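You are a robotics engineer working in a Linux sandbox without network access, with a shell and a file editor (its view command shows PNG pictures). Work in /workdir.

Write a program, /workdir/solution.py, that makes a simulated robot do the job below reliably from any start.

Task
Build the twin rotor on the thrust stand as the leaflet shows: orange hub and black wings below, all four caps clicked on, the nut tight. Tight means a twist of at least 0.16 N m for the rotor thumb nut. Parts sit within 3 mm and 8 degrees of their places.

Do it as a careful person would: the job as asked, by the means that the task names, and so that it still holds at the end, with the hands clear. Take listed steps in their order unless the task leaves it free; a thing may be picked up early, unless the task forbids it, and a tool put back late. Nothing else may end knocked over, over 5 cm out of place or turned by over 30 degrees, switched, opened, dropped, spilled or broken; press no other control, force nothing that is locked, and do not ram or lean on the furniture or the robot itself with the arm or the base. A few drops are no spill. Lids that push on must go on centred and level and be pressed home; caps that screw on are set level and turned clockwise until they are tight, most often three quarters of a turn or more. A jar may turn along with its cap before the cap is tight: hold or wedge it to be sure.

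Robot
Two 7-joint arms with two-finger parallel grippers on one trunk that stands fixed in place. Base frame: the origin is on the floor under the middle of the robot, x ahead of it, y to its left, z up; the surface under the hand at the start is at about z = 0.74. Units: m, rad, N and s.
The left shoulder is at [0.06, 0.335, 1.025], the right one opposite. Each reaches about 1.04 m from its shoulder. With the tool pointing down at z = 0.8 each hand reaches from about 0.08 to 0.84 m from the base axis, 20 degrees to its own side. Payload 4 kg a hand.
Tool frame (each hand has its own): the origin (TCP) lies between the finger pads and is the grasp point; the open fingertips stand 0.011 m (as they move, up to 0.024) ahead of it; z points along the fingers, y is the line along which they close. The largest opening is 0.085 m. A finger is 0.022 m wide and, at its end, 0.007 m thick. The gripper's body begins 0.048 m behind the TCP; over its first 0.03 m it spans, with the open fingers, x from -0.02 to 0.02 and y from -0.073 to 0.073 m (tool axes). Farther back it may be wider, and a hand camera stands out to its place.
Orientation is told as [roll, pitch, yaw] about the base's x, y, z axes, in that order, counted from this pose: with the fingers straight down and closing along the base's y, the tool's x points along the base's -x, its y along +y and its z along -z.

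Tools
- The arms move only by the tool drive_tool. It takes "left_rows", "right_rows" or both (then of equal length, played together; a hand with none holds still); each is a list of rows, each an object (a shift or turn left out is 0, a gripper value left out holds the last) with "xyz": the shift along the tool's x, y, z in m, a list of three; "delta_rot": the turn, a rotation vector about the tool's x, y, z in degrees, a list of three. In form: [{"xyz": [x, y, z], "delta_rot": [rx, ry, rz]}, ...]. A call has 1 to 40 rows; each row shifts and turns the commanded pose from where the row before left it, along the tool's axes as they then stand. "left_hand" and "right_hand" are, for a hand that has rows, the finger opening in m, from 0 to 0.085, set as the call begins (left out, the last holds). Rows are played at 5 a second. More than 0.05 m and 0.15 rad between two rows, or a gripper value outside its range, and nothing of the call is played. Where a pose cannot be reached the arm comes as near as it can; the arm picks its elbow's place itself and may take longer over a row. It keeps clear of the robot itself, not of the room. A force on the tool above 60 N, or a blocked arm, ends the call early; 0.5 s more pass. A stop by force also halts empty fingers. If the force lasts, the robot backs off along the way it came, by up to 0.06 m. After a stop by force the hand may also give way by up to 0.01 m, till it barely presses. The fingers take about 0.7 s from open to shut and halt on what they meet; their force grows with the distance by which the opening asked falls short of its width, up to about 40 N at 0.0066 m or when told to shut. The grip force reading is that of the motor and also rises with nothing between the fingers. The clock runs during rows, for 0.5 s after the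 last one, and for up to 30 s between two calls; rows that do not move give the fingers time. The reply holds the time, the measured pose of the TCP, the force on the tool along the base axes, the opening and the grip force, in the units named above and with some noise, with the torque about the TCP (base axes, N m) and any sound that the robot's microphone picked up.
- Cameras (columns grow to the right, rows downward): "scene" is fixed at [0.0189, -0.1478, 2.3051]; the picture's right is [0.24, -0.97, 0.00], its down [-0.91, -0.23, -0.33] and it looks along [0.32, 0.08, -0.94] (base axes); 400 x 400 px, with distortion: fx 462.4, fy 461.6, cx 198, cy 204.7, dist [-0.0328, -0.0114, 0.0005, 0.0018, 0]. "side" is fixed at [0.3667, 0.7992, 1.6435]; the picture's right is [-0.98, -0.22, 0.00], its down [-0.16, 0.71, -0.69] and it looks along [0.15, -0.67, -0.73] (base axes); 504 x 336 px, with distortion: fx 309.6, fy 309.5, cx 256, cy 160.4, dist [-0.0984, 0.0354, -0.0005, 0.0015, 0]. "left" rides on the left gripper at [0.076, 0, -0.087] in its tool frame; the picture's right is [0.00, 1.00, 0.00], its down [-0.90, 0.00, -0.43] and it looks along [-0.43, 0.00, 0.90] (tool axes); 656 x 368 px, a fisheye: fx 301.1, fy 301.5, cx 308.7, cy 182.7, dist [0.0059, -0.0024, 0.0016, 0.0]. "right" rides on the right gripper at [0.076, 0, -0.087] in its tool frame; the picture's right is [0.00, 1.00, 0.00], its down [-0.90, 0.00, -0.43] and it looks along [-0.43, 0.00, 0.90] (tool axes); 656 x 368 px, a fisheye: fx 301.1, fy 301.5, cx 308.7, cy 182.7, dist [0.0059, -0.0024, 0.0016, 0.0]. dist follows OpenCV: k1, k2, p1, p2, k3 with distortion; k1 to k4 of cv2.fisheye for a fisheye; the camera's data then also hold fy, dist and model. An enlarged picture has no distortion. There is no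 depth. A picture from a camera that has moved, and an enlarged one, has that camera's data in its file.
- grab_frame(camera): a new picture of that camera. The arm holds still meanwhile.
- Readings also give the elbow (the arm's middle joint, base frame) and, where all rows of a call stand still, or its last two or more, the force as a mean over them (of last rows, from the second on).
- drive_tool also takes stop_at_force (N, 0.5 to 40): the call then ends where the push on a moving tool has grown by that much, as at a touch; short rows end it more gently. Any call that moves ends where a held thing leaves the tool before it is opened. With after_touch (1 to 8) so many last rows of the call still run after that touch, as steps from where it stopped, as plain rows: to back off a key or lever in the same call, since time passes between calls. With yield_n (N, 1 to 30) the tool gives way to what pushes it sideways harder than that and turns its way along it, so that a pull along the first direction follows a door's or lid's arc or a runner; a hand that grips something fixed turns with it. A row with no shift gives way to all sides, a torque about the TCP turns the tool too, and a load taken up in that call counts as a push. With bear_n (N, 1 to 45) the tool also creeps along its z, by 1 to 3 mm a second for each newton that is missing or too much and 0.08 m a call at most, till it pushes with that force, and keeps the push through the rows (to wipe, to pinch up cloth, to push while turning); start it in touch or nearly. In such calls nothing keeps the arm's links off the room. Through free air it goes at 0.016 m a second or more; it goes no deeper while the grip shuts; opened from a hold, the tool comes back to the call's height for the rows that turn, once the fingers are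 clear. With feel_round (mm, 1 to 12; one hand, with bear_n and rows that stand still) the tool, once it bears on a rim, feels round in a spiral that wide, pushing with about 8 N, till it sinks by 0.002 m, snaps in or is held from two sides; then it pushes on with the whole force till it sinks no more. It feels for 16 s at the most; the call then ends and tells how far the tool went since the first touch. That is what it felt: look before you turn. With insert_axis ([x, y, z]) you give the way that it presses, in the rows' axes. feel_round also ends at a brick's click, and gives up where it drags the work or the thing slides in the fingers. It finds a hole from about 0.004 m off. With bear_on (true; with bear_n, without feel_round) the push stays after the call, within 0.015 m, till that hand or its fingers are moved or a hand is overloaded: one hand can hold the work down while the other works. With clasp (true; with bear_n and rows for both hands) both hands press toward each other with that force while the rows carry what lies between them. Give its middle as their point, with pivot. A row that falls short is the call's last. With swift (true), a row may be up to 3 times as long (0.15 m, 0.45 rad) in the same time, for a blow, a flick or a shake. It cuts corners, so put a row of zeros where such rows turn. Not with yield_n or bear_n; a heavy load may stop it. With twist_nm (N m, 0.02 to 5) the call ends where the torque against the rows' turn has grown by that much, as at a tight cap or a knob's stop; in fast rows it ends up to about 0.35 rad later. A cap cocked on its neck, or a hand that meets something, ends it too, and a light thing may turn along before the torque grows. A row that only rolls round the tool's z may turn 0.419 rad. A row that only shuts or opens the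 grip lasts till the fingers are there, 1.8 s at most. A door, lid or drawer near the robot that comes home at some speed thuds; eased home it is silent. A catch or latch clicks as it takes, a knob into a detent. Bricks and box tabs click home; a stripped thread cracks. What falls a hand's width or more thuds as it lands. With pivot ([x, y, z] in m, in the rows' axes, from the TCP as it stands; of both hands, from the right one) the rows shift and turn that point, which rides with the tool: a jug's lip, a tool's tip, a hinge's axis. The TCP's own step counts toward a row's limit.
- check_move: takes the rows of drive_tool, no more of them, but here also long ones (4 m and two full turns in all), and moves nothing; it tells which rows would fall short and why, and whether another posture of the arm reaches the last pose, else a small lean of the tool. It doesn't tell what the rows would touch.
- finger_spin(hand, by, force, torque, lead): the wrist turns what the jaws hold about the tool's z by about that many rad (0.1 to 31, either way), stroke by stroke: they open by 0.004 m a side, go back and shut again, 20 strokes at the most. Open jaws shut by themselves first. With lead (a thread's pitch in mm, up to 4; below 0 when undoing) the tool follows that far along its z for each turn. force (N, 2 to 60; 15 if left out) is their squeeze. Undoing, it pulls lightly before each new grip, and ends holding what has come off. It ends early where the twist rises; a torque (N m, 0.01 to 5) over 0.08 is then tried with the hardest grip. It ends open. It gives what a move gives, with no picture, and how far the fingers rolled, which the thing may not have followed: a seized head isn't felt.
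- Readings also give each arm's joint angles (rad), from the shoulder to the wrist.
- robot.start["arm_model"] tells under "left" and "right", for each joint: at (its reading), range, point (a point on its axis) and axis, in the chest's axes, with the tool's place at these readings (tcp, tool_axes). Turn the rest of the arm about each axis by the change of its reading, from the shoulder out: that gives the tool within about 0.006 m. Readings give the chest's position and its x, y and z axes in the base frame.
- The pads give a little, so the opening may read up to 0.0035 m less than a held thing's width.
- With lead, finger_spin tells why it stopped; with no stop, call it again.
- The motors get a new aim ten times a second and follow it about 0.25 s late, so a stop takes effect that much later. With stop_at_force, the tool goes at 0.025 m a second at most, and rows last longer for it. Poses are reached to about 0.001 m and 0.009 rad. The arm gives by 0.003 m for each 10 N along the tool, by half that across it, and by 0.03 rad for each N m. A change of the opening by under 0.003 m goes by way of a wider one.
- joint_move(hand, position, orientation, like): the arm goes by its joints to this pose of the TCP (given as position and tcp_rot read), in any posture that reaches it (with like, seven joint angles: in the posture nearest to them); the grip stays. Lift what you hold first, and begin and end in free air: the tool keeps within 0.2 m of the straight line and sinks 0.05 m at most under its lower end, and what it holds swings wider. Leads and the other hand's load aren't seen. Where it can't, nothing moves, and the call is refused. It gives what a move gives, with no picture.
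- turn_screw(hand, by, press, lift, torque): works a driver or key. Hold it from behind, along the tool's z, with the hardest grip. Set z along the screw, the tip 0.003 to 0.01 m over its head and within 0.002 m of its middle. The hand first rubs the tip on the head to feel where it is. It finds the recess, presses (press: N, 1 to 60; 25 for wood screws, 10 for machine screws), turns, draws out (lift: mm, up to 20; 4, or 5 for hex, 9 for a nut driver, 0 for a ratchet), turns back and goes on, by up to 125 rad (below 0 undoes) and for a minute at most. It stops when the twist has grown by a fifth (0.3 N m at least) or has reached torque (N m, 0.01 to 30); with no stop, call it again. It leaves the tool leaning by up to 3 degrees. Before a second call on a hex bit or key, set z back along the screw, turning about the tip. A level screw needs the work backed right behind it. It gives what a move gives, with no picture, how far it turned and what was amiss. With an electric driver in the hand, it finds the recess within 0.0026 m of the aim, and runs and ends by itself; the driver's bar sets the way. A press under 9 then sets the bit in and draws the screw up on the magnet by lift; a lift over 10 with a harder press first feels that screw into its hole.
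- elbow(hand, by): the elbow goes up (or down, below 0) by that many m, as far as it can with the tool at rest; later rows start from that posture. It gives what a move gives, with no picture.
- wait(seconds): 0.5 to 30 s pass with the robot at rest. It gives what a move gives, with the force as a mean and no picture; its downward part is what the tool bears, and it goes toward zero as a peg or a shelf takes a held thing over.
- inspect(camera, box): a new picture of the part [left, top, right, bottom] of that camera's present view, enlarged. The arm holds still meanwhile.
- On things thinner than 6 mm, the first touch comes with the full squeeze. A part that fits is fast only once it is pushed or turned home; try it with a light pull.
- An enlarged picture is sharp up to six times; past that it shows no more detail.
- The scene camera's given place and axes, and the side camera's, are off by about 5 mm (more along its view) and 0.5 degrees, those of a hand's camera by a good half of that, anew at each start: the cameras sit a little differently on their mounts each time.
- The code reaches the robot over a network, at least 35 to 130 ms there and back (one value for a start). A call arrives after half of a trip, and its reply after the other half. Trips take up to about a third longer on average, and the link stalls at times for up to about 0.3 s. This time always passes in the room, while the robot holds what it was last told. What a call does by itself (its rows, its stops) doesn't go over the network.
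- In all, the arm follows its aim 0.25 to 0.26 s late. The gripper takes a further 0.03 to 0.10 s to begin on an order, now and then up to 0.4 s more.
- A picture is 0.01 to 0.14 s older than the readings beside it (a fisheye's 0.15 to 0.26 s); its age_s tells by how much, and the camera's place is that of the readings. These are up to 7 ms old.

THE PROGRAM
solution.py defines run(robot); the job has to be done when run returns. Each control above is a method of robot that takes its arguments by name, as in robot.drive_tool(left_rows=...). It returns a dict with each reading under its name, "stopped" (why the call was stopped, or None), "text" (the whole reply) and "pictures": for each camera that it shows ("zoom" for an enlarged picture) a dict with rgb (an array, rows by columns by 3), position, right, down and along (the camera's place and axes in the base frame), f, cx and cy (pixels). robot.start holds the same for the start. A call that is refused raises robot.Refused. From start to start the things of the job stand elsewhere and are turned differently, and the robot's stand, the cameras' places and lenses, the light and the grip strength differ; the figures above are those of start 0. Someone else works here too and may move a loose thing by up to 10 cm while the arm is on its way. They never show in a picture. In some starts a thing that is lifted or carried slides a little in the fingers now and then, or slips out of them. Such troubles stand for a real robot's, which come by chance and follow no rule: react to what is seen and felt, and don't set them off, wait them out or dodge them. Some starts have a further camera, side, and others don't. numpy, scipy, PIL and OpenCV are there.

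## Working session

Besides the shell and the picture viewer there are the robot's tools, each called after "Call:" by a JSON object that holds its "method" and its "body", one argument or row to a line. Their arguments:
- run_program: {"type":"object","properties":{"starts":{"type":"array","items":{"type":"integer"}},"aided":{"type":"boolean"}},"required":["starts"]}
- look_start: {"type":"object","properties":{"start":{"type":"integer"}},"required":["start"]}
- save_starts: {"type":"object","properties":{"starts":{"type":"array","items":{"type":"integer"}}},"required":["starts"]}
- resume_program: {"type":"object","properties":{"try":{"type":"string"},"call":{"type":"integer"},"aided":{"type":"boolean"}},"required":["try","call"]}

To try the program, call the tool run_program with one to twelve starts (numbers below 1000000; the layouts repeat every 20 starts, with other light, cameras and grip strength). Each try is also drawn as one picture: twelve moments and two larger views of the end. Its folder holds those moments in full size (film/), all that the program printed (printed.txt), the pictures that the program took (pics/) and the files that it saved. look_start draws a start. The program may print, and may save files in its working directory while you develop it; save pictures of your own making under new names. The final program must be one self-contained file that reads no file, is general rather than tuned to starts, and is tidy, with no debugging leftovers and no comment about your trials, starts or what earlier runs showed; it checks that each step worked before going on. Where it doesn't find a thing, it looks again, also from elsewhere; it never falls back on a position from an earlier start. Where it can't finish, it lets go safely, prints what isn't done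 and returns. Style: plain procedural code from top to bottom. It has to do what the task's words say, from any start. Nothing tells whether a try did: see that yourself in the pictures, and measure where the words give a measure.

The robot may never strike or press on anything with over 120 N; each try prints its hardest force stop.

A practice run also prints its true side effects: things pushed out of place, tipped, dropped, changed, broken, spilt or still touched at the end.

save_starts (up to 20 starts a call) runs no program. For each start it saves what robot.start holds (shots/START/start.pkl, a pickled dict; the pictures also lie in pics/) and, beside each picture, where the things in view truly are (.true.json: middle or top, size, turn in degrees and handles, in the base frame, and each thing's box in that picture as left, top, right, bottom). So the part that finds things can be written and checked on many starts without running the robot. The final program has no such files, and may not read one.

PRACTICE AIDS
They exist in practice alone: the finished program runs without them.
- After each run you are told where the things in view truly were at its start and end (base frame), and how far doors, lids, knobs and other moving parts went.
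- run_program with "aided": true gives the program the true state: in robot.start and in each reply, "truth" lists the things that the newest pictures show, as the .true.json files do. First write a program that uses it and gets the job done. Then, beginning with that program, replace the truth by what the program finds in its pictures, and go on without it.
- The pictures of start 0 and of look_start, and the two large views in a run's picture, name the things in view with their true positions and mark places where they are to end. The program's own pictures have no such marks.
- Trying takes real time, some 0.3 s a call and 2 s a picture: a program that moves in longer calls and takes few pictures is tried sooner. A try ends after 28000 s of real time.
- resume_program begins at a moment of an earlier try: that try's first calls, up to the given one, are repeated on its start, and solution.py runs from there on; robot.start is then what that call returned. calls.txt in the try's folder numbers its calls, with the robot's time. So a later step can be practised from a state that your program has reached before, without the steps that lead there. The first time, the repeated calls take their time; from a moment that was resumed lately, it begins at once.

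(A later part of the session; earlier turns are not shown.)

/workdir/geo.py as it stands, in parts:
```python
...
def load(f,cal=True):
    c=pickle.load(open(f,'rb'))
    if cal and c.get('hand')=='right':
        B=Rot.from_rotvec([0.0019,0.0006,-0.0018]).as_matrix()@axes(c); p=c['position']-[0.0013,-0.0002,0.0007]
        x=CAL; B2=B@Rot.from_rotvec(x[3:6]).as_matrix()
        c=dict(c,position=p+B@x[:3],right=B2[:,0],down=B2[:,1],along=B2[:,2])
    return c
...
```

```bash
cd /workdir; cat src/d_fit.py; cat devutil.py; cat dims.py; cat base.py; cat kin.py
```

```text
# ---------------------------------------------------------------- fitting a shape's edges

def pixels(picture, points):
    """Where points of the base frame appear in a picture."""
    local = (points - picture["frame"][:3, 3]) @ picture["frame"][:3, :3]
    return picture["centre"] + picture["f"] * local[..., :2] / np.maximum(local[..., 2:], 1e-3)


def in_picture(picture, spots, border=3):
    rows, columns = picture["image"].shape[:2]
    return ((spots > border) & (spots < np.array([columns, rows]) - 1 - border)).all(-1)


def sample(image, spots):
    spots = spots.astype(np.float32)
    return cv2.remap(image, spots[..., 0], spots[..., 1], cv2.INTER_LINEAR,
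                     borderMode=cv2.BORDER_REPLICATE)


def pixel_size(picture, place):
    depth = (place[:3, 3] - picture["frame"][:3, 3]) @ picture["frame"][:3, 2]
    return max(depth, 0.05) / picture["f"]


def visible_edges(model, place, picture, screens):
    """The edge points that a picture can show (in the part's frame), and their image normals."""
    eye = picture["frame"][None, :3, 3]
    local_eye = carried(inverse(place), eye)[0]
    edges = [(model["points"], model["tangents"])]
    for x, y, radius, bottom, top in model["posts"]:
        away = local_eye[:2] - (x, y)
        spread = np.arccos(min(1.0, radius / np.linalg.norm(away)))
        for angle in np.arctan2(away[1], away[0]) + np.array([-spread, spread]):
            flank = np.array([x + radius * np.cos(angle), y + radius * np.sin(angle)]) / MM
            edges.append(line((*flank, bottom / MM), (*flank, top / MM)))
    points, tangents = (np.vstack(column) for column in zip(*edges))
    sight = unit(local_eye - points)
    keep = np.linalg.norm(np.cross(sight, tangents), axis=1) > 0.3
    keep &= ~hidden(model["solids"], points, local_eye, -0.1 * MM)
    placed = carried(place, points)
    for solids, where in list(screens) + picture["screens"]:
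        back = inverse(where)
        keep &= ~hidden(solids, carried(back, placed), carried(back, eye)[0], 0.3 * MM)
    spots = pixels(picture, placed)
    keep &= in_picture(picture, spots)
    along = unit(pixels(picture, carried(place, points + 1e-4 * tangents)) - spots)
    return points[keep], np.c_[-along[:, 1], along[:, 0]][keep]


def nearest_edges(picture, spots, normals, span):
    """Offset along each normal to the strongest edge within span pixels, and its strength."""
    offsets = np.arange(-int(span) - 3, int(span) + 4)
    along = np.c_[normals[:, 1], -normals[:, 0]]
    across = spots[:, None] + offsets[:, None] * normals[:, None]
    profile = sum(sample(picture["tones"], across + k * along[:, None]) for k in (-1.5, 0, 1.5)) / 3
    slope = np.linalg.norm(ndimage.gaussian_filter1d(profile, 0.9, axis=1, order=1), axis=2)
    peaks = (slope[:, 1:-1] >= slope[:, :-2]) & (slope[:, 1:-1] > slope[:, 2:])
    worth = peaks * slope[:, 1:-1] * np.exp(-(offsets[1:-1] / span) ** 2)
    best, rows = worth.argmax(1) + 1, np.arange(len(spots))
    before, peak, after = (slope[rows, best + k] for k in (-1, 0, 1))
    fine = np.clip(0.5 * (before - after) / np.minimum(before - 2 * peak + after, -1e-6), -1, 1)
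    return offsets[best] + fine, peak * peaks[rows, best - 1]


def fit(model, place, pictures, sigma, screens=(), prior=None, pivot=None,
        spans=(2.5, 1.5, 1.0, 0.6, 0.6)):
    """Moves a shape onto the edges in the pictures; returns its frame and the share of edges seen.

    sigma is how far (mm, degrees) it may be from prior, along the axes of the frame pivot;
    spans are the search widths in mm, one for each round.
    """
    prior = place if prior is None else prior
    pivot = prior if pivot is None else pivot
    sigma = np.array(sigma, float) * np.repeat([MM, DEG], 3) + 1e-7
    base = inverse(pivot) @ prior
    start = inverse(pivot) @ place @ inverse(base)
    change = np.r_[start[:3, 3], Rotation.from_matrix(start[:3, :3]).as_euler("xyz")]
    nudges = np.vstack([np.zeros(6), 1e-5 * np.eye(6)])
    share = 0.0
    for span in spans:
        places = pivot @ frame(*(change + nudges).T) @ base
        slopes, misses, strengths, sizes = [], [], [], []
        for picture in pictures:
            points, normals = visible_edges(model, places[0], picture, screens)
            if len(points):
                size = pixel_size(picture, places[0])
                spots = pixels(picture, carried(places, points))
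                miss, strength = nearest_edges(picture, spots[0], normals,
                                               max(2.0, span * MM / size))
                slopes.append(((spots[1:] - spots[0]) * normals).sum(2).T * size / 1e-5)
                misses.append(miss * size)
                strengths.append(strength)
                sizes.append(np.full(len(points), size))
        if sum(map(len, misses)) < 12:
            return place, 0.0
        slope, miss, strength, size = map(np.concatenate, (slopes, misses, strengths, sizes))
        noise = np.maximum(0.25 * span * MM, 0.6 * size)
        step = np.zeros(6)
        for _ in range(5):
            left = miss - slope @ step
            weight = strength / (strength + 0.02) / (1 + (left / noise) ** 2) / (4 * noise) ** 2
            step = np.linalg.solve(slope.T * weight @ slope + np.diag(sigma ** -2),
                                   slope.T @ (weight * miss) - change / sigma ** 2)
        change = change + step
        share = np.mean((np.abs(left) < np.maximum(0.45 * MM, 1.2 * size)) & (strength > 0.008))
    return pivot @ frame(*change) @ base, share


def best_places(model, places, pictures, step, screens=(), count=1):
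    """Those of many frames, about step apart, whose edges match the pictures best."""
    middle = places[len(places) // 2]
    total = np.zeros(len(places))
    for picture in pictures:
        points, normals = visible_edges(model, middle, picture, screens)
        if len(points) < 12:
            continue
        every = len(points) // 120 + 1
        points, normals = points[::every], normals[::every].astype(np.float32)
        blur = max(0.8, 0.45 * step / pixel_size(picture, middle))
        smooth = cv2.GaussianBlur(picture["tones"], (0, 0), blur)
        spots = pixels(picture, carried(places, points))
        ahead, behind = (sample(smooth, spots + k * blur * normals) for k in (1, -1))
        contrast = np.linalg.norm(ahead - behind, axis=2) * in_picture(picture, spots)
        total += (contrast / (contrast + 0.06)).mean(1)
    return places[np.argsort(-total)[:count]]


def grid(*ranges):
    """Frames on a grid; each of the six ranges is 0 or (reach, step), in mm or degrees."""
    axes = [np.arange(-(span[0] // span[1]), span[0] // span[1] + 1) * span[1] * scale
            if span else np.zeros(1) for span, scale in zip(ranges, np.repeat([MM, DEG], 3))]
    return frame(*(values.ravel() for values in np.meshgrid(*axes, indexing="ij")))
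def overlay(model, place, picture, screens=(), colour=(0,255,0), im=None):
    im = picture['image'].copy() if im is None else im
    pts, _ = visible_edges(model, place, picture, screens)
    for u, v in pixels(picture, carried(place, pts)):
        cv2.circle(im, (int(round(u*16)), int(round(v*16))), 14, colour, -1, cv2.LINE_AA, 4)
    return im
def show(ims, cols=None, size=None, name='/workdir/mont.png'):
    if size: ims=[cv2.resize(i,None,fx=size/max(i.shape[:2]),fy=size/max(i.shape[:2]),interpolation=cv2.INTER_AREA) for i in ims]
    cols=cols or len(ims); H=max(i.shape[0] for i in ims); W=max(i.shape[1] for i in ims)
    ims=[np.pad(i,((0,H-i.shape[0]),(0,W-i.shape[1]),(0,0))) for i in ims]
    while len(ims)%cols: ims.append(ims[0]*0)
    cv2.imwrite(name,np.vstack([np.hstack(ims[i:i+cols]) for i in range(0,len(ims),cols)])[:,:,::-1])
def fmt(T):
    return '[%.1f %.1f %.1f | %.1f %.1f %.1f]' % (*(T[:3,3]*1000), *Rotation.from_matrix(T[:3,:3]).as_euler('xyz',degrees=True))
for f in ('src/a_head.py','src/b_shapes.py','src/d_fit.py','devutil.py'): exec(open(f).read())
import geo
np.set_printoptions(precision=2,suppress=True,linewidth=170)
def pic(f):
    c=geo.load('runs/'+f+'.pkl'); F=np.eye(4); F[:3,:3]=geo.axes(c); F[:3,3]=c['position']
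    return dict(frame=F,f=c['f'],centre=np.array([c['cx'],c['cy']]),image=c['rgb'],tones=np.sqrt(c['rgb'].astype(np.float32)/255),screens=[])
if __name__=='__main__':
    P=[pic(f'007_start0/q0{k}') for k in 'abcd']
    m=SHAPES['blue hub']; T0=frame(.614,-.453,.74,0,0,102*DEG)
    T,s=fit(m,T0,P,[5,5,5,2,2,3]); print(fmt(T),s)
    for p in P:
        T1,s=fit(m,T,[p],[5,5,5,2,2,3]); print('  ',fmt(T1),s)
    ims=[overlay(m,T,p) for p in P]
    P=[pic(f'007_start0/q1{k}') for k in 'ab']
    m=SHAPES['white wing']; T0=frame(.443,-.418,.744,0,3*DEG,-115*DEG)@frame(-.0705,0,-.005)
    T,s=fit(m,T0,P,[5,5,5,5,3,3],spans=(4,3,2,1.5,1,1)); print(fmt(T),s)
    ims+=[overlay(m,T,p) for p in P]
    show(ims,3)
import numpy as np, cv2, pickle, time
from scipy.spatial.transform import Rotation as Rot
np.set_printoptions(precision=4,suppress=True,linewidth=170)
T0=time.time()
R0 = np.diag([-1.0, 1.0, -1.0])
S = {}
AIM = {}
def upd(r):
    S.update({k: v for k, v in r.items() if k != 'pictures'}); return r
def pose(h):
    return np.array(S[h + '_position']), Rot.from_euler('xyz', S[h + '_tcp_rot']).as_matrix() @ R0
def ori(yaw=0, pitch=0, roll=0):
    return Rot.from_euler('xyz', [roll, pitch, yaw], degrees=True).as_matrix() @ R0
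def go(robot, h, p, yaw=None, pitch=None, hand=None, step=0.045, settle=0, **kw):
    p0, y0, t0 = AIM.get(h, (pose(h)[0], 0, 0))
    Ra = ori(y0, t0)
    yaw = y0 if yaw is None else yaw
    pitch = t0 if pitch is None else pitch
    p = np.array(p, float)
    n = int(max(1, np.ceil(np.linalg.norm(p - p0) / step), np.ceil(np.hypot(yaw - y0, pitch - t0) / 7.5)))
    rows = []
    for i in range(1, n + 1):
        Rb = ori(y0 + (yaw - y0) * i / n, t0 + (pitch - t0) * i / n)
        rows.append({'xyz': (Ra.T @ (p - p0) / n).tolist(), 'delta_rot': Rot.from_matrix(Ra.T @ Rb).as_rotvec(degrees=True).tolist()})
        Ra = Rb
    rows += [{'xyz': [0, 0, 0]}] * settle
    AIM[h] = (p, yaw, pitch)
    while rows:
        a = {h + '_rows': rows[:40]}
        if hand is not None: a[h + '_hand'] = hand
        r = upd(robot.drive_tool(**a, **kw)); rows = rows[40:]
    q, Rq = pose(h)
    print('go', h, np.round(p, 4), yaw, pitch, 'err mm', np.round((q - p) * 1000, 1), 'mrad', np.round(Rot.from_matrix(Rq @ Ra.T).as_rotvec() * 1000), r['stopped'], 'j', S[h + '_joint angles'], 't', S['t'], 'real', round(time.time()-T0,1))
    if np.linalg.norm(q-p)>0.006 or Rot.from_matrix(Rq @ Ra.T).magnitude()>0.03:
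        e=np.degrees(S[h+'_tcp_rot']); AIM[h]=(q, yaw+(e[2]-yaw+180)%360-180, e[1])
    return r
def save(name, pic, h=None):
    pic = dict(pic)
    if h: pic['tool'] = pose(h); pic['hand'] = h; pic['width'] = S[h + '_width']; pic['tools']={a:pose(a) for a in ('left','right')}
    cv2.imwrite(name + '.png', pic['rgb'][:, :, ::-1]); pickle.dump(pic, open(name + '.pkl', 'wb'))
CAMP = np.array([0.076, 0, -0.087])
CAMR = np.array([[0, 1, 0], [-0.902, 0, -0.4315], [-0.4315, 0, 0.902]]).T
def zoom(robot, h, P, rad, name):
    p, R = pose(h); c = robot.start['pictures'][h]
    x, y, z = CAMR.T @ (R.T @ (np.array(P) - p) - CAMP)
    r = np.hypot(x, y); th = np.arctan2(r, z)
    u, v = c['cx'] + c['f'] * th * x / r, c['cy'] + c['f'] * th * y / r
    half = min(183, c['f'] * np.arctan(rad / np.hypot(r, z)))
    u = np.clip(u, half, 656 - half); v = np.clip(v, half, 368 - half)
    r = upd(robot.inspect(camera=h, box=[int(u - half), int(v - half), int(u + half), int(v + half)]))
    save(name, r['pictures']['zoom'], h); return r
def view(robot, h, P, dist, yaw, pitch, rad, name, off=-8):
    R = ori(yaw, pitch)
    d = R @ CAMR @ np.array([0, np.sin(np.radians(off)), np.cos(np.radians(off))])
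    go(robot, h, np.array(P) - dist * d - R @ CAMP, yaw, pitch, settle=3)
    return zoom(robot, h, P, rad, name)
import numpy as np, pickle, re, time
from scipy.spatial.transform import Rotation as Rot
np.set_printoptions(precision=3,suppress=True,linewidth=160)
R0=np.diag([-1.,1,-1])
d=pickle.load(open('shots/0/start.pkl','rb'))
def rot(a,t):
    K=np.array([[0,-a[2],a[1]],[a[2],0,-a[0]],[-a[1],a[0],0]]); return np.eye(3)+np.sin(t)*K+(1-np.cos(t))*K@K
def fk(h,q):
    m=d['arm_model'][h]; R=np.eye(3); t=np.array(d['chest position'],float); ax=[];pt=[]
    for a,p,q0,qi in zip(m['axis'],m['point'],m['at'],q):
        a=np.array(a)/np.linalg.norm(a);p=np.array(p)
        ax.append(R@a);pt.append(R@p+t)
        Q=rot(a,qi-q0); t=t+R@(p-Q@p); R=R@Q
    P=R@m['tcp']+t; ax=np.array(ax);pt=np.array(pt)
    return P,R@np.array(m['tool_axes']).T,np.vstack([np.cross(ax,P-pt).T,ax.T]),pt
def ori(y,p): return Rot.from_euler('xyz',[0,p,y],degrees=True).as_matrix()@R0
def track(h,q,a,b):
    for s in np.linspace(0,1,30)[1:]:
        x=a+(b-a)*s
        for _ in range(3):
            P,R,J,_=fk(h,q); e=np.r_[x[:3]-P,Rot.from_matrix(ori(x[3],x[4])@R.T).as_rotvec()]
            q=q+J.T@np.linalg.solve(J@J.T+1e-4*np.eye(6),e)
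    return q
if __name__=='__main__':
    q=np.array(d['right_joint angles']); a=np.r_[d['right_position'],0,0]
    for l in open('runs/006_start0/printed.txt'):
        if l.startswith('go right'):
            n=[float(x) for x in re.findall(r'-?\d+\.?\d*',l)]
            b=np.array(n[:5]); qt=np.array(n[11:18])
            print(b,'\n  true',qt,fk('right',qt)[0]-b[:3],'elbow',fk('right',qt)[3][3],'\n  pred',track('right',q,a,b)); q=qt;a=b
```

```bash
cd /workdir; cat geo.py; cat ba2.py; cat tr.py; python -c "
import pickle
d=pickle.load(open('shots/0/start.pkl','rb'))
print(d.keys()); print(d['arm_model']); print({k:(v if k!='rgb' else v.shape) for k,v in d['pictures']['left'].items()}); print(d['text'][:3000])"; ls shots/0 shots/0/pics; cat solution.py | tail -40
```

```text
import numpy as np, cv2, pickle
def project(c,P):
    d=np.asarray(P)-c['position']; x,y,z=d@c['right'],d@c['down'],d@c['along']
    m=c.get('model')
    if m=='fisheye':
        r=np.hypot(x,y)+1e-12; th=np.arctan2(r,z); k=c['dist']; t=th*(1+k[0]*th**2+k[1]*th**4+k[2]*th**6)
        return np.stack([c['cx']+c['f']*t*x/r, c['cy']+c['fy']*t*y/r],-1)
    x=x/z;y=y/z
    if m=='radial':
        k=c['dist']; r2=x*x+y*y; s=1+k[0]*r2+k[1]*r2*r2
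        x,y=x*s+2*k[2]*x*y+k[3]*(r2+2*x*x), y*s+k[2]*(r2+2*y*y)+2*k[3]*x*y
    return np.stack([c['cx']+c['f']*x, c['cy']+c.get('fy',c['f'])*y],-1)
def ortho(c,z=0.745,res=0.002,x0=0.15,x1=1.05,y0=-0.7,y1=0.7):
    X,Y=np.meshgrid(np.arange(x1,x0,-res),np.arange(y1,y0,-res),indexing='ij')
    uv=project(c,np.stack([X,Y,X*0+z],-1)).astype(np.float32)
    return cv2.remap(c['rgb'],uv[...,0],uv[...,1],cv2.INTER_CUBIC)
from scipy.spatial.transform import Rotation as Rot
def axes(c): return np.stack([c['right'],c['down'],c['along']],1)
def load(f,cal=True):
    c=pickle.load(open(f,'rb'))
    if cal and c.get('hand')=='right':
        B=Rot.from_rotvec([0.0019,0.0006,-0.0018]).as_matrix()@axes(c); p=c['position']-[0.0013,-0.0002,0.0007]
        x=CAL; B2=B@Rot.from_rotvec(x[3:6]).as_matrix()
        c=dict(c,position=p+B@x[:3],right=B2[:,0],down=B2[:,1],along=B2[:,2])
    return c
CAL=np.array([0.0003,-0.0012,0.0017,-0.0003,0.0017,0.0008])
def plane(c,O,U,V,ur,vr,res,grid=0.01,gain=1.0):
    us=np.arange(ur[0],ur[1],res); vs=np.arange(vr[1],vr[0],-res)
    a,b=np.meshgrid(us,vs)
    uv=project(c,np.array(O)+a[...,None]*np.array(U)+b[...,None]*np.array(V)).astype(np.float32)
    im=cv2.remap(c['rgb'],uv[...,0],uv[...,1],cv2.INTER_CUBIC)
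    im=(255*(im/255.)**gain).astype(np.uint8); o=im.copy()
    for g in np.arange(np.ceil(ur[0]/grid)*grid,ur[1],grid):
        x=int(round((g-ur[0])/res)); cv2.line(o,(x,0),(x,len(vs)),(0,255,255),1); cv2.putText(im,f'{g*1000:.0f}',(x+1,10),0,0.35,(255,255,0),1);cv2.putText(o,f'{g*1000:.0f}',(x+1,10),0,0.35,(255,255,0),1)
    for g in np.arange(np.ceil(vr[0]/grid)*grid,vr[1],grid):
        y=int(round((vr[1]-g)/res)); cv2.line(o,(0,y),(len(us),y),(0,255,255),1); cv2.putText(im,f'{g*1000:.0f}',(0,y-1),0,0.35,(255,255,0),1);cv2.putText(o,f'{g*1000:.0f}',(0,y-1),0,0.35,(255,255,0),1)
    return cv2.addWeighted(im,0.7,o,0.3,0)
def show(ims,cols=None):
    cols=cols or len(ims); H=max(i.shape[0] for i in ims); W=max(i.shape[1] for i in ims)
    ims=[np.pad(i,((0,H-i.shape[0]),(0,W-i.shape[1]),(0,0))) for i in ims]
    while len(ims)%cols: ims.append(ims[0]*0)
    cv2.imwrite('/workdir/mont.png',np.vstack([np.hstack(ims[i:i+cols]) for i in range(0,len(ims),cols)])[:,:,::-1])
from geo import *
from scipy.optimize import least_squares
np.set_printoptions(precision=4,suppress=True,linewidth=160)
fs=[f'runs/006_start0/sr{k}.pkl' for k in range(8)]+['runs/006_start0/p0a.pkl','runs/006_start0/p0b.pkl','runs/004_start0/stand0.pkl','runs/004_start0/stand1.pkl']
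pics=[load(f,False) for f in fs]
def viacam(c):
    B=Rot.from_rotvec([0.0019,0.0012,-0.0015]).as_matrix()@axes(c)
    return dict(c,position=c['position']-[0.0013,-0.0002,0.0007],right=B[:,0],down=B[:,1],along=B[:,2])
pics=[viacam(c) for c in pics]
scr=np.array([[-.045,-.065],[-.045,.065],[.045,-.065],[.045,.065]])
def socket(c,P):
    res=0.0001; n=100
    X,Y=np.meshgrid(P[0]+res*np.arange(-n,n+1),P[1]+res*np.arange(-n,n+1),indexing='ij')
    uv=project(c,np.stack([X,Y,X*0+P[2]],-1)).astype(np.float32)
    if uv[n,n].min()<15 or uv[n,n].max()>640: return None
    g=cv2.remap(c['rgb'].mean(2).astype(np.float32),uv[...,0],uv[...,1],cv2.INTER_CUBIC)
    r=np.hypot(*np.mgrid[-45:46,-45:46])*res
    k=((r>.0027)&(r<.0035))*1.; k/=k.sum(); k2=(r<.002)*1.; k-=k2/k2.sum()
    s=cv2.filter2D(np.log(g+10),-1,k.astype(np.float32))
    i,j=np.unravel_index(s.argmax(),s.shape)
    if s.max()<0.3: return None
    return project(c,[X[i,j],Y[i,j],P[2]])
obs=[(a,b,socket(c,np.r_[s+[0.555,0.020],0.754])) for a,c in enumerate(pics) for b,s in enumerate(scr)]
obs=[o for o in obs if o[2] is not None]; print([(a,b) for a,b,_ in obs if a>7])
def fix(c,x):
    A=axes(c); B=A@Rot.from_rotvec(x[3:6]).as_matrix()
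    return dict(c,position=c['position']+A@x[:3],right=B[:,0],down=B[:,1],along=B[:,2],f=c['f']*(1+x[6]))
for name,free in (('all',[1,1,1]),('nof',[0,1,1]),('pattern',[1,0,0]),('pattern nof',[0,0,0])):
    def res(x):
        P=np.c_[(scr*(1+x[11:13]))@Rot.from_euler('z',x[10]).as_matrix()[:2,:2].T,[0]*4]+x[7:10]
        return np.r_[np.concatenate([project(fix(pics[a],x),P[b])-o for a,b,o in obs]),x[[6,11,12]]*1e5*(1-np.array(free))]
    x0=np.r_[np.zeros(7),.555,.02,.754,0,0,0]
    r=least_squares(res,x0,x_scale=1e-3,loss='soft_l1',f_scale=.5); print(name,r.x,r.fun.std())
    print('   ',np.sqrt(np.diag(np.linalg.inv(r.jac.T@r.jac)))*r.fun.std())
    if name=='all': print(r.fun[:-3].round(1))
print('=====')
obs=[o for o in obs if o[0]!=9]
raw=[load(f,False) for f in fs]
def fix2(c,x):
    A=Rot.from_rotvec(x[13:16]).as_matrix()@axes(c); B=A@Rot.from_rotvec(x[3:6]).as_matrix()
    return dict(c,position=c['position']+A@x[:3],right=B[:,0],down=B[:,1],along=B[:,2],f=c['f']*(1+x[6]),cx=c['cx']+x[16]*c['f'],cy=c['cy']+x[17]*c['f'])
for name,fixed in (('all',[]),('nopp',[16,17]),('nof',[6,16,17]),('pattern',[6,11,12,16,17]),('noE',[6,11,12,13,14,15,16,17])):
  for use in (8,12):
    ob=[o for o in obs if o[0]<use]
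    def res(x):
        P=np.c_[(np.sign(scr)*[.044,.064]*(1+x[11:13]))@Rot.from_euler('z',x[10]).as_matrix()[:2,:2].T,[0]*4]+x[7:10]
        return np.r_[np.concatenate([project(fix2(raw[a],x),P[b])-o for a,b,o in ob]),x[fixed]*1e5]
    x0=np.r_[np.zeros(7),.555,.02,.754,np.zeros(8)]
    r=least_squares(res,x0,x_scale=1e-3); print(name,use,r.x,r.fun.std().round(3))
    if name in('nopp','pattern'): print('   ',np.sqrt(np.diag(np.linalg.inv(r.jac.T@r.jac)))*r.fun.std())
    if name=='pattern': print(r.fun[:2*len(ob)].round(1))
import json,glob
def truth(s):
    out={}
    for f in glob.glob(f'/workdir/shots/{s}/pics/*.true.json'):
        for t in json.load(open(f))['things']:
            out[(t['name'],tuple(t['centre']))]=t
    return [out[k] for k in sorted(out)]
if __name__=='__main__':
  for s in range(20):
    print(s,'; '.join(f"{''.join(w[:2] for w in t['name'].split())} {t['centre'][0]:.2f},{t['centre'][1]:.2f}"+(f",{t['centre'][2]:.3f},y{t['yaw']:.0f},t{t['tilt']}" if 'wing' in t['name'] else f",y{t['yaw']:.0f}" if 'hub' in t['name'] else '')+('' if t['tilt']==0 or 'wing' in t['name'] else ' TILT') for t in truth(s)))
  print({k for s in range(20) for t in truth(s) for k in t})
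  print({(t['name'],tuple(t['size']),t['centre'][2]) for s in range(20) for t in truth(s)})
dict_keys(['stopped', 'text', 't', 'left_position', 'left_tcp_rot', 'left_ft_force', 'left_torque', 'left_width', 'left_grip_force', 'left_joint angles', 'left_elbow', 'right_position', 'right_tcp_rot', 'right_ft_force', 'right_torque', 'right_width', 'right_grip_force', 'right_joint angles', 'right_elbow', 'chest position', 'chest axes', 'pictures', 'arm_model'])
{'left': {'at': [0.08203, 0.26477, -0.48189, 1.335, 0.12165, 1.5708, 2.59216], 'range': [[-3.05433, 3.05433], [-2.19911, 2.19911], [-3.05433, 3.05433], [0.03491, 2.53073], [-3.05433, 3.05433], [-2.04204, 2.04204], [-3.05433, 3.05433]], 'point': [[0.06, 0.33, -0.1284], [0.0604, 0.3354, 0.0], [0.1158, 0.3372, 0.203], [0.1674, 0.3273, 0.4069], [0.3419, 0.213, 0.4076], [0.4321, 0.1576, 0.4076], [0.432, 0.1574, 0.2402]], 'axis': [[0.0, 0.0, -1.0], [0.082, 0.9966, 0.0], [0.2608, -0.0215, 0.9651], [0.5184, 0.8465, -0.1213], [0.8528, -0.5222, 0.0], [0.5222, 0.8528, 0.0], [0.0001, 0.0, -1.0]], 'slides': [False, False, False, False, False, False, False], 'tcp': [0.432, 0.1574, 0.0981], 'tool_axes': [[-1.0, 0.0, -0.0001], [0.0, 1.0, 0.0], [0.0001, 0.0, -1.0]]}, 'right': {'at': [-0.31067, 0.25848, -0.89919, 1.38911, 0.20141, 1.5886, 2.57349], 'range': [[-3.05433, 3.05433], [-2.19911, 2.19911], [-3.05433, 3.05433], [0.03491, 2.53073], [-3.05433, 3.05433], [-2.04204, 2.04204], [-3.05433, 3.05433]], 'point': [[0.06, -0.33, -0.1284], [0.0584, -0.3351, 0.0], [0.1076, -0.3576, 0.2034], [0.1554, -0.3688, 0.4081], [0.3277, -0.2514, 0.4131], [0.4168, -0.1943, 0.4151], [0.4168, -0.1941, 0.2476]], 'axis': [[0.0, 0.0, 1.0], [0.3058, 0.9521, 0.0], [-0.2433, 0.0781, -0.9668], [-0.5303, 0.8239, 0.2], [-0.8427, -0.538, -0.0182], [-0.5381, 0.8429, 0.0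], [-0.0003, -0.0002, 1.0]], 'slides': [False, False, False, False, False, False, False], 'tcp': [0.4168, -0.1941, 0.1056], 'tool_axes': [[-1.0, 0.0, -0.0003], [0.0, 1.0, 0.0002], [0.0003, 0.0002, -1.0]]}}
{'position': array([0.3565, 0.1574, 1.2087]), 'right': array([-0.0014,  1.    , -0.0017]), 'down': array([0.9022, 0.002 , 0.4314]), 'along': array([ 4.314e-01, -9.000e-04, -9.022e-01]), 'f': 301.1, 'cx': 308.7, 'cy': 182.7, 'fy': 301.5, 'dist': array([ 0.0059, -0.0024,  0.0016,  0.    ]), 'model': 'fisheye', 'age_s': 0.234, 'rgb': (368, 656, 3)}
t: 0.0
left_position: [0.432, 0.1573, 1.1229]
left_tcp_rot: [0.0, 0.0, 0.0]
left_ft_force: [0.0, 0.2, 0.2]
left_torque: [0.04, 0.01, -0.01]
left_width: 0.0849
left_grip_force: 0.0
left_joint angles: [0.082, 0.265, -0.482, 1.335, 0.122, 1.571, 2.592]
left_elbow: [0.1666, 0.328, 1.4316]
right_position: [0.4168, -0.1941, 1.1305]
right_tcp_rot: [0.0, 0.0, 0.0]
right_ft_force: [0.3, -0.1, -0.4]
right_torque: [-0.01, -0.02, -0.06]
right_width: 0.0851
right_grip_force: 0.1
right_joint angles: [-0.311, 0.258, -0.899, 1.389, 0.201, 1.588, 2.573]
right_elbow: [0.1545, -0.3698, 1.4337]
chest position: [0.0, 0.0001, 1.0248]
chest axes: [[1.0, 0.0, 0.0], [0.0, 1.0, 0.0], [0.0, 0.0, 1.0]]
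shots/0:
pics
start.pkl

shots/0/pics:
000_left.json
000_left.png
000_left.true.json
000_right.json
000_right.png
000_right.true.json
000_scene.json
000_scene.png
000_scene.true.json
000_side.json
000_side.png
000_side.true.json
    u = np.clip(u, half, 656 - half); v = np.clip(v, half, 368 - half)
    r = upd(robot.inspect(camera=h, box=[int(u - half), int(v - half), int(u + half), int(v + half)]))
    save(name, r['pictures']['zoom'], h); return r
def view(robot, h, P, dist, yaw, pitch, rad, name, off=-8):
    R = ori(yaw, pitch)
    d = R @ CAMR @ np.array([0, np.sin(np.radians(off)), np.cos(np.radians(off))])
    go(robot, h, np.array(P) - dist * d - R @ CAMP, yaw, pitch, settle=3)
    return zoom(robot, h, P, rad, name)
def run(robot):
    upd(robot.start)
    go(robot,'left',[0.42,0.25,1.05],0,0)
    go(robot,'right',[0.55,-0.15,1.0],20,-30)
    view(robot,'right',[0.757,0.002,0.748],0.25,30,-20,.07,'panel0')
    view(robot,'right',[0.757,0.002,0.748],0.2,70,-35,.07,'panel1')
    go(robot,'right',[0.5,-0.15,1.0],50,-30)
    view(robot,'right',[0.555,0.02,0.92],0.17,50,-50,.03,'tip0')
    p=np.array([0.53,-0.05,1.0]); go(robot,'right',p,40,-30)
    print('tests')
    for d in [(0,0,0),(0,0,-1),(0,0,-1),(0,0,-1),(0,0,-2),(0,0,-2),(.4,0,0),(.4,0,0),(.4,0,0),(.4,0,0),(0,.4,0),(0,.4,0),(0,.4,0),(0,-.4,0),(0,-.4,0),(0,-.4,0),(0,0,5),(0,0,-5),(0,0,5),(0,0,-5),(0,0,-5),(0,0,-5),(0,0,-10)]:
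        p=p+np.array(d)/1000; go(robot,'right',p)
    print('slow')
    for d in [(0,0,-10),(0,0,-10),(0,0,-5),(0,0,-2),(0,0,-2),(0.5,0,-2),(0.5,0,-2)]:
        p=p+np.array(d)/1000; go(robot,'right',p,step=0.001)
    print('force')
    for d in [(0,0,-10),(0,0,-10),(0,0,-5),(0,0,-2),(0,0,-2),(0.5,0,-2),(0.5,0,-2)]:
        p=p+np.array(d)/1000; go(robot,'right',p,stop_at_force=4)
    go(robot,'right',[0.42,-0.1,1.1],90,-60)
    go(robot,'left',[0.42,0.2,1.05],0,0,settle=3)
    zoom(robot,'right',[0.42,0.2,1.17],0.2,'g0')
    zoom(robot,'right',[0.42,0.2,1.1],0.1,'g0z')
    go(robot,'left',[0.42,0.2,1.05],90,0,settle=3,hand=0.02)
    zoom(robot,'right',[0.42,0.2,1.17],0.2,'g1')
    zoom(robot,'right',[0.42,0.2,1.08],0.07,'g1z')
    zoom(robot,'left',[0.42,0.2,1.05],0.05,'f20')
    go(robot,'left',[0.42,0.2,1.05],180,0,settle=3,hand=0.0)
    zoom(robot,'right',[0.42,0.2,1.08],0.07,'g2z')
    go(robot,'left',[0.42,0.2,1.05],270,0,settle=3,hand=0.05)
    zoom(robot,'right',[0.42,0.2,1.17],0.2,'g3')
    zoom(robot,'right',[0.42,0.2,1.08],0.07,'g3z')
    zoom(robot,'left',[0.42,0.2,1.05],0.05,'f50')
```

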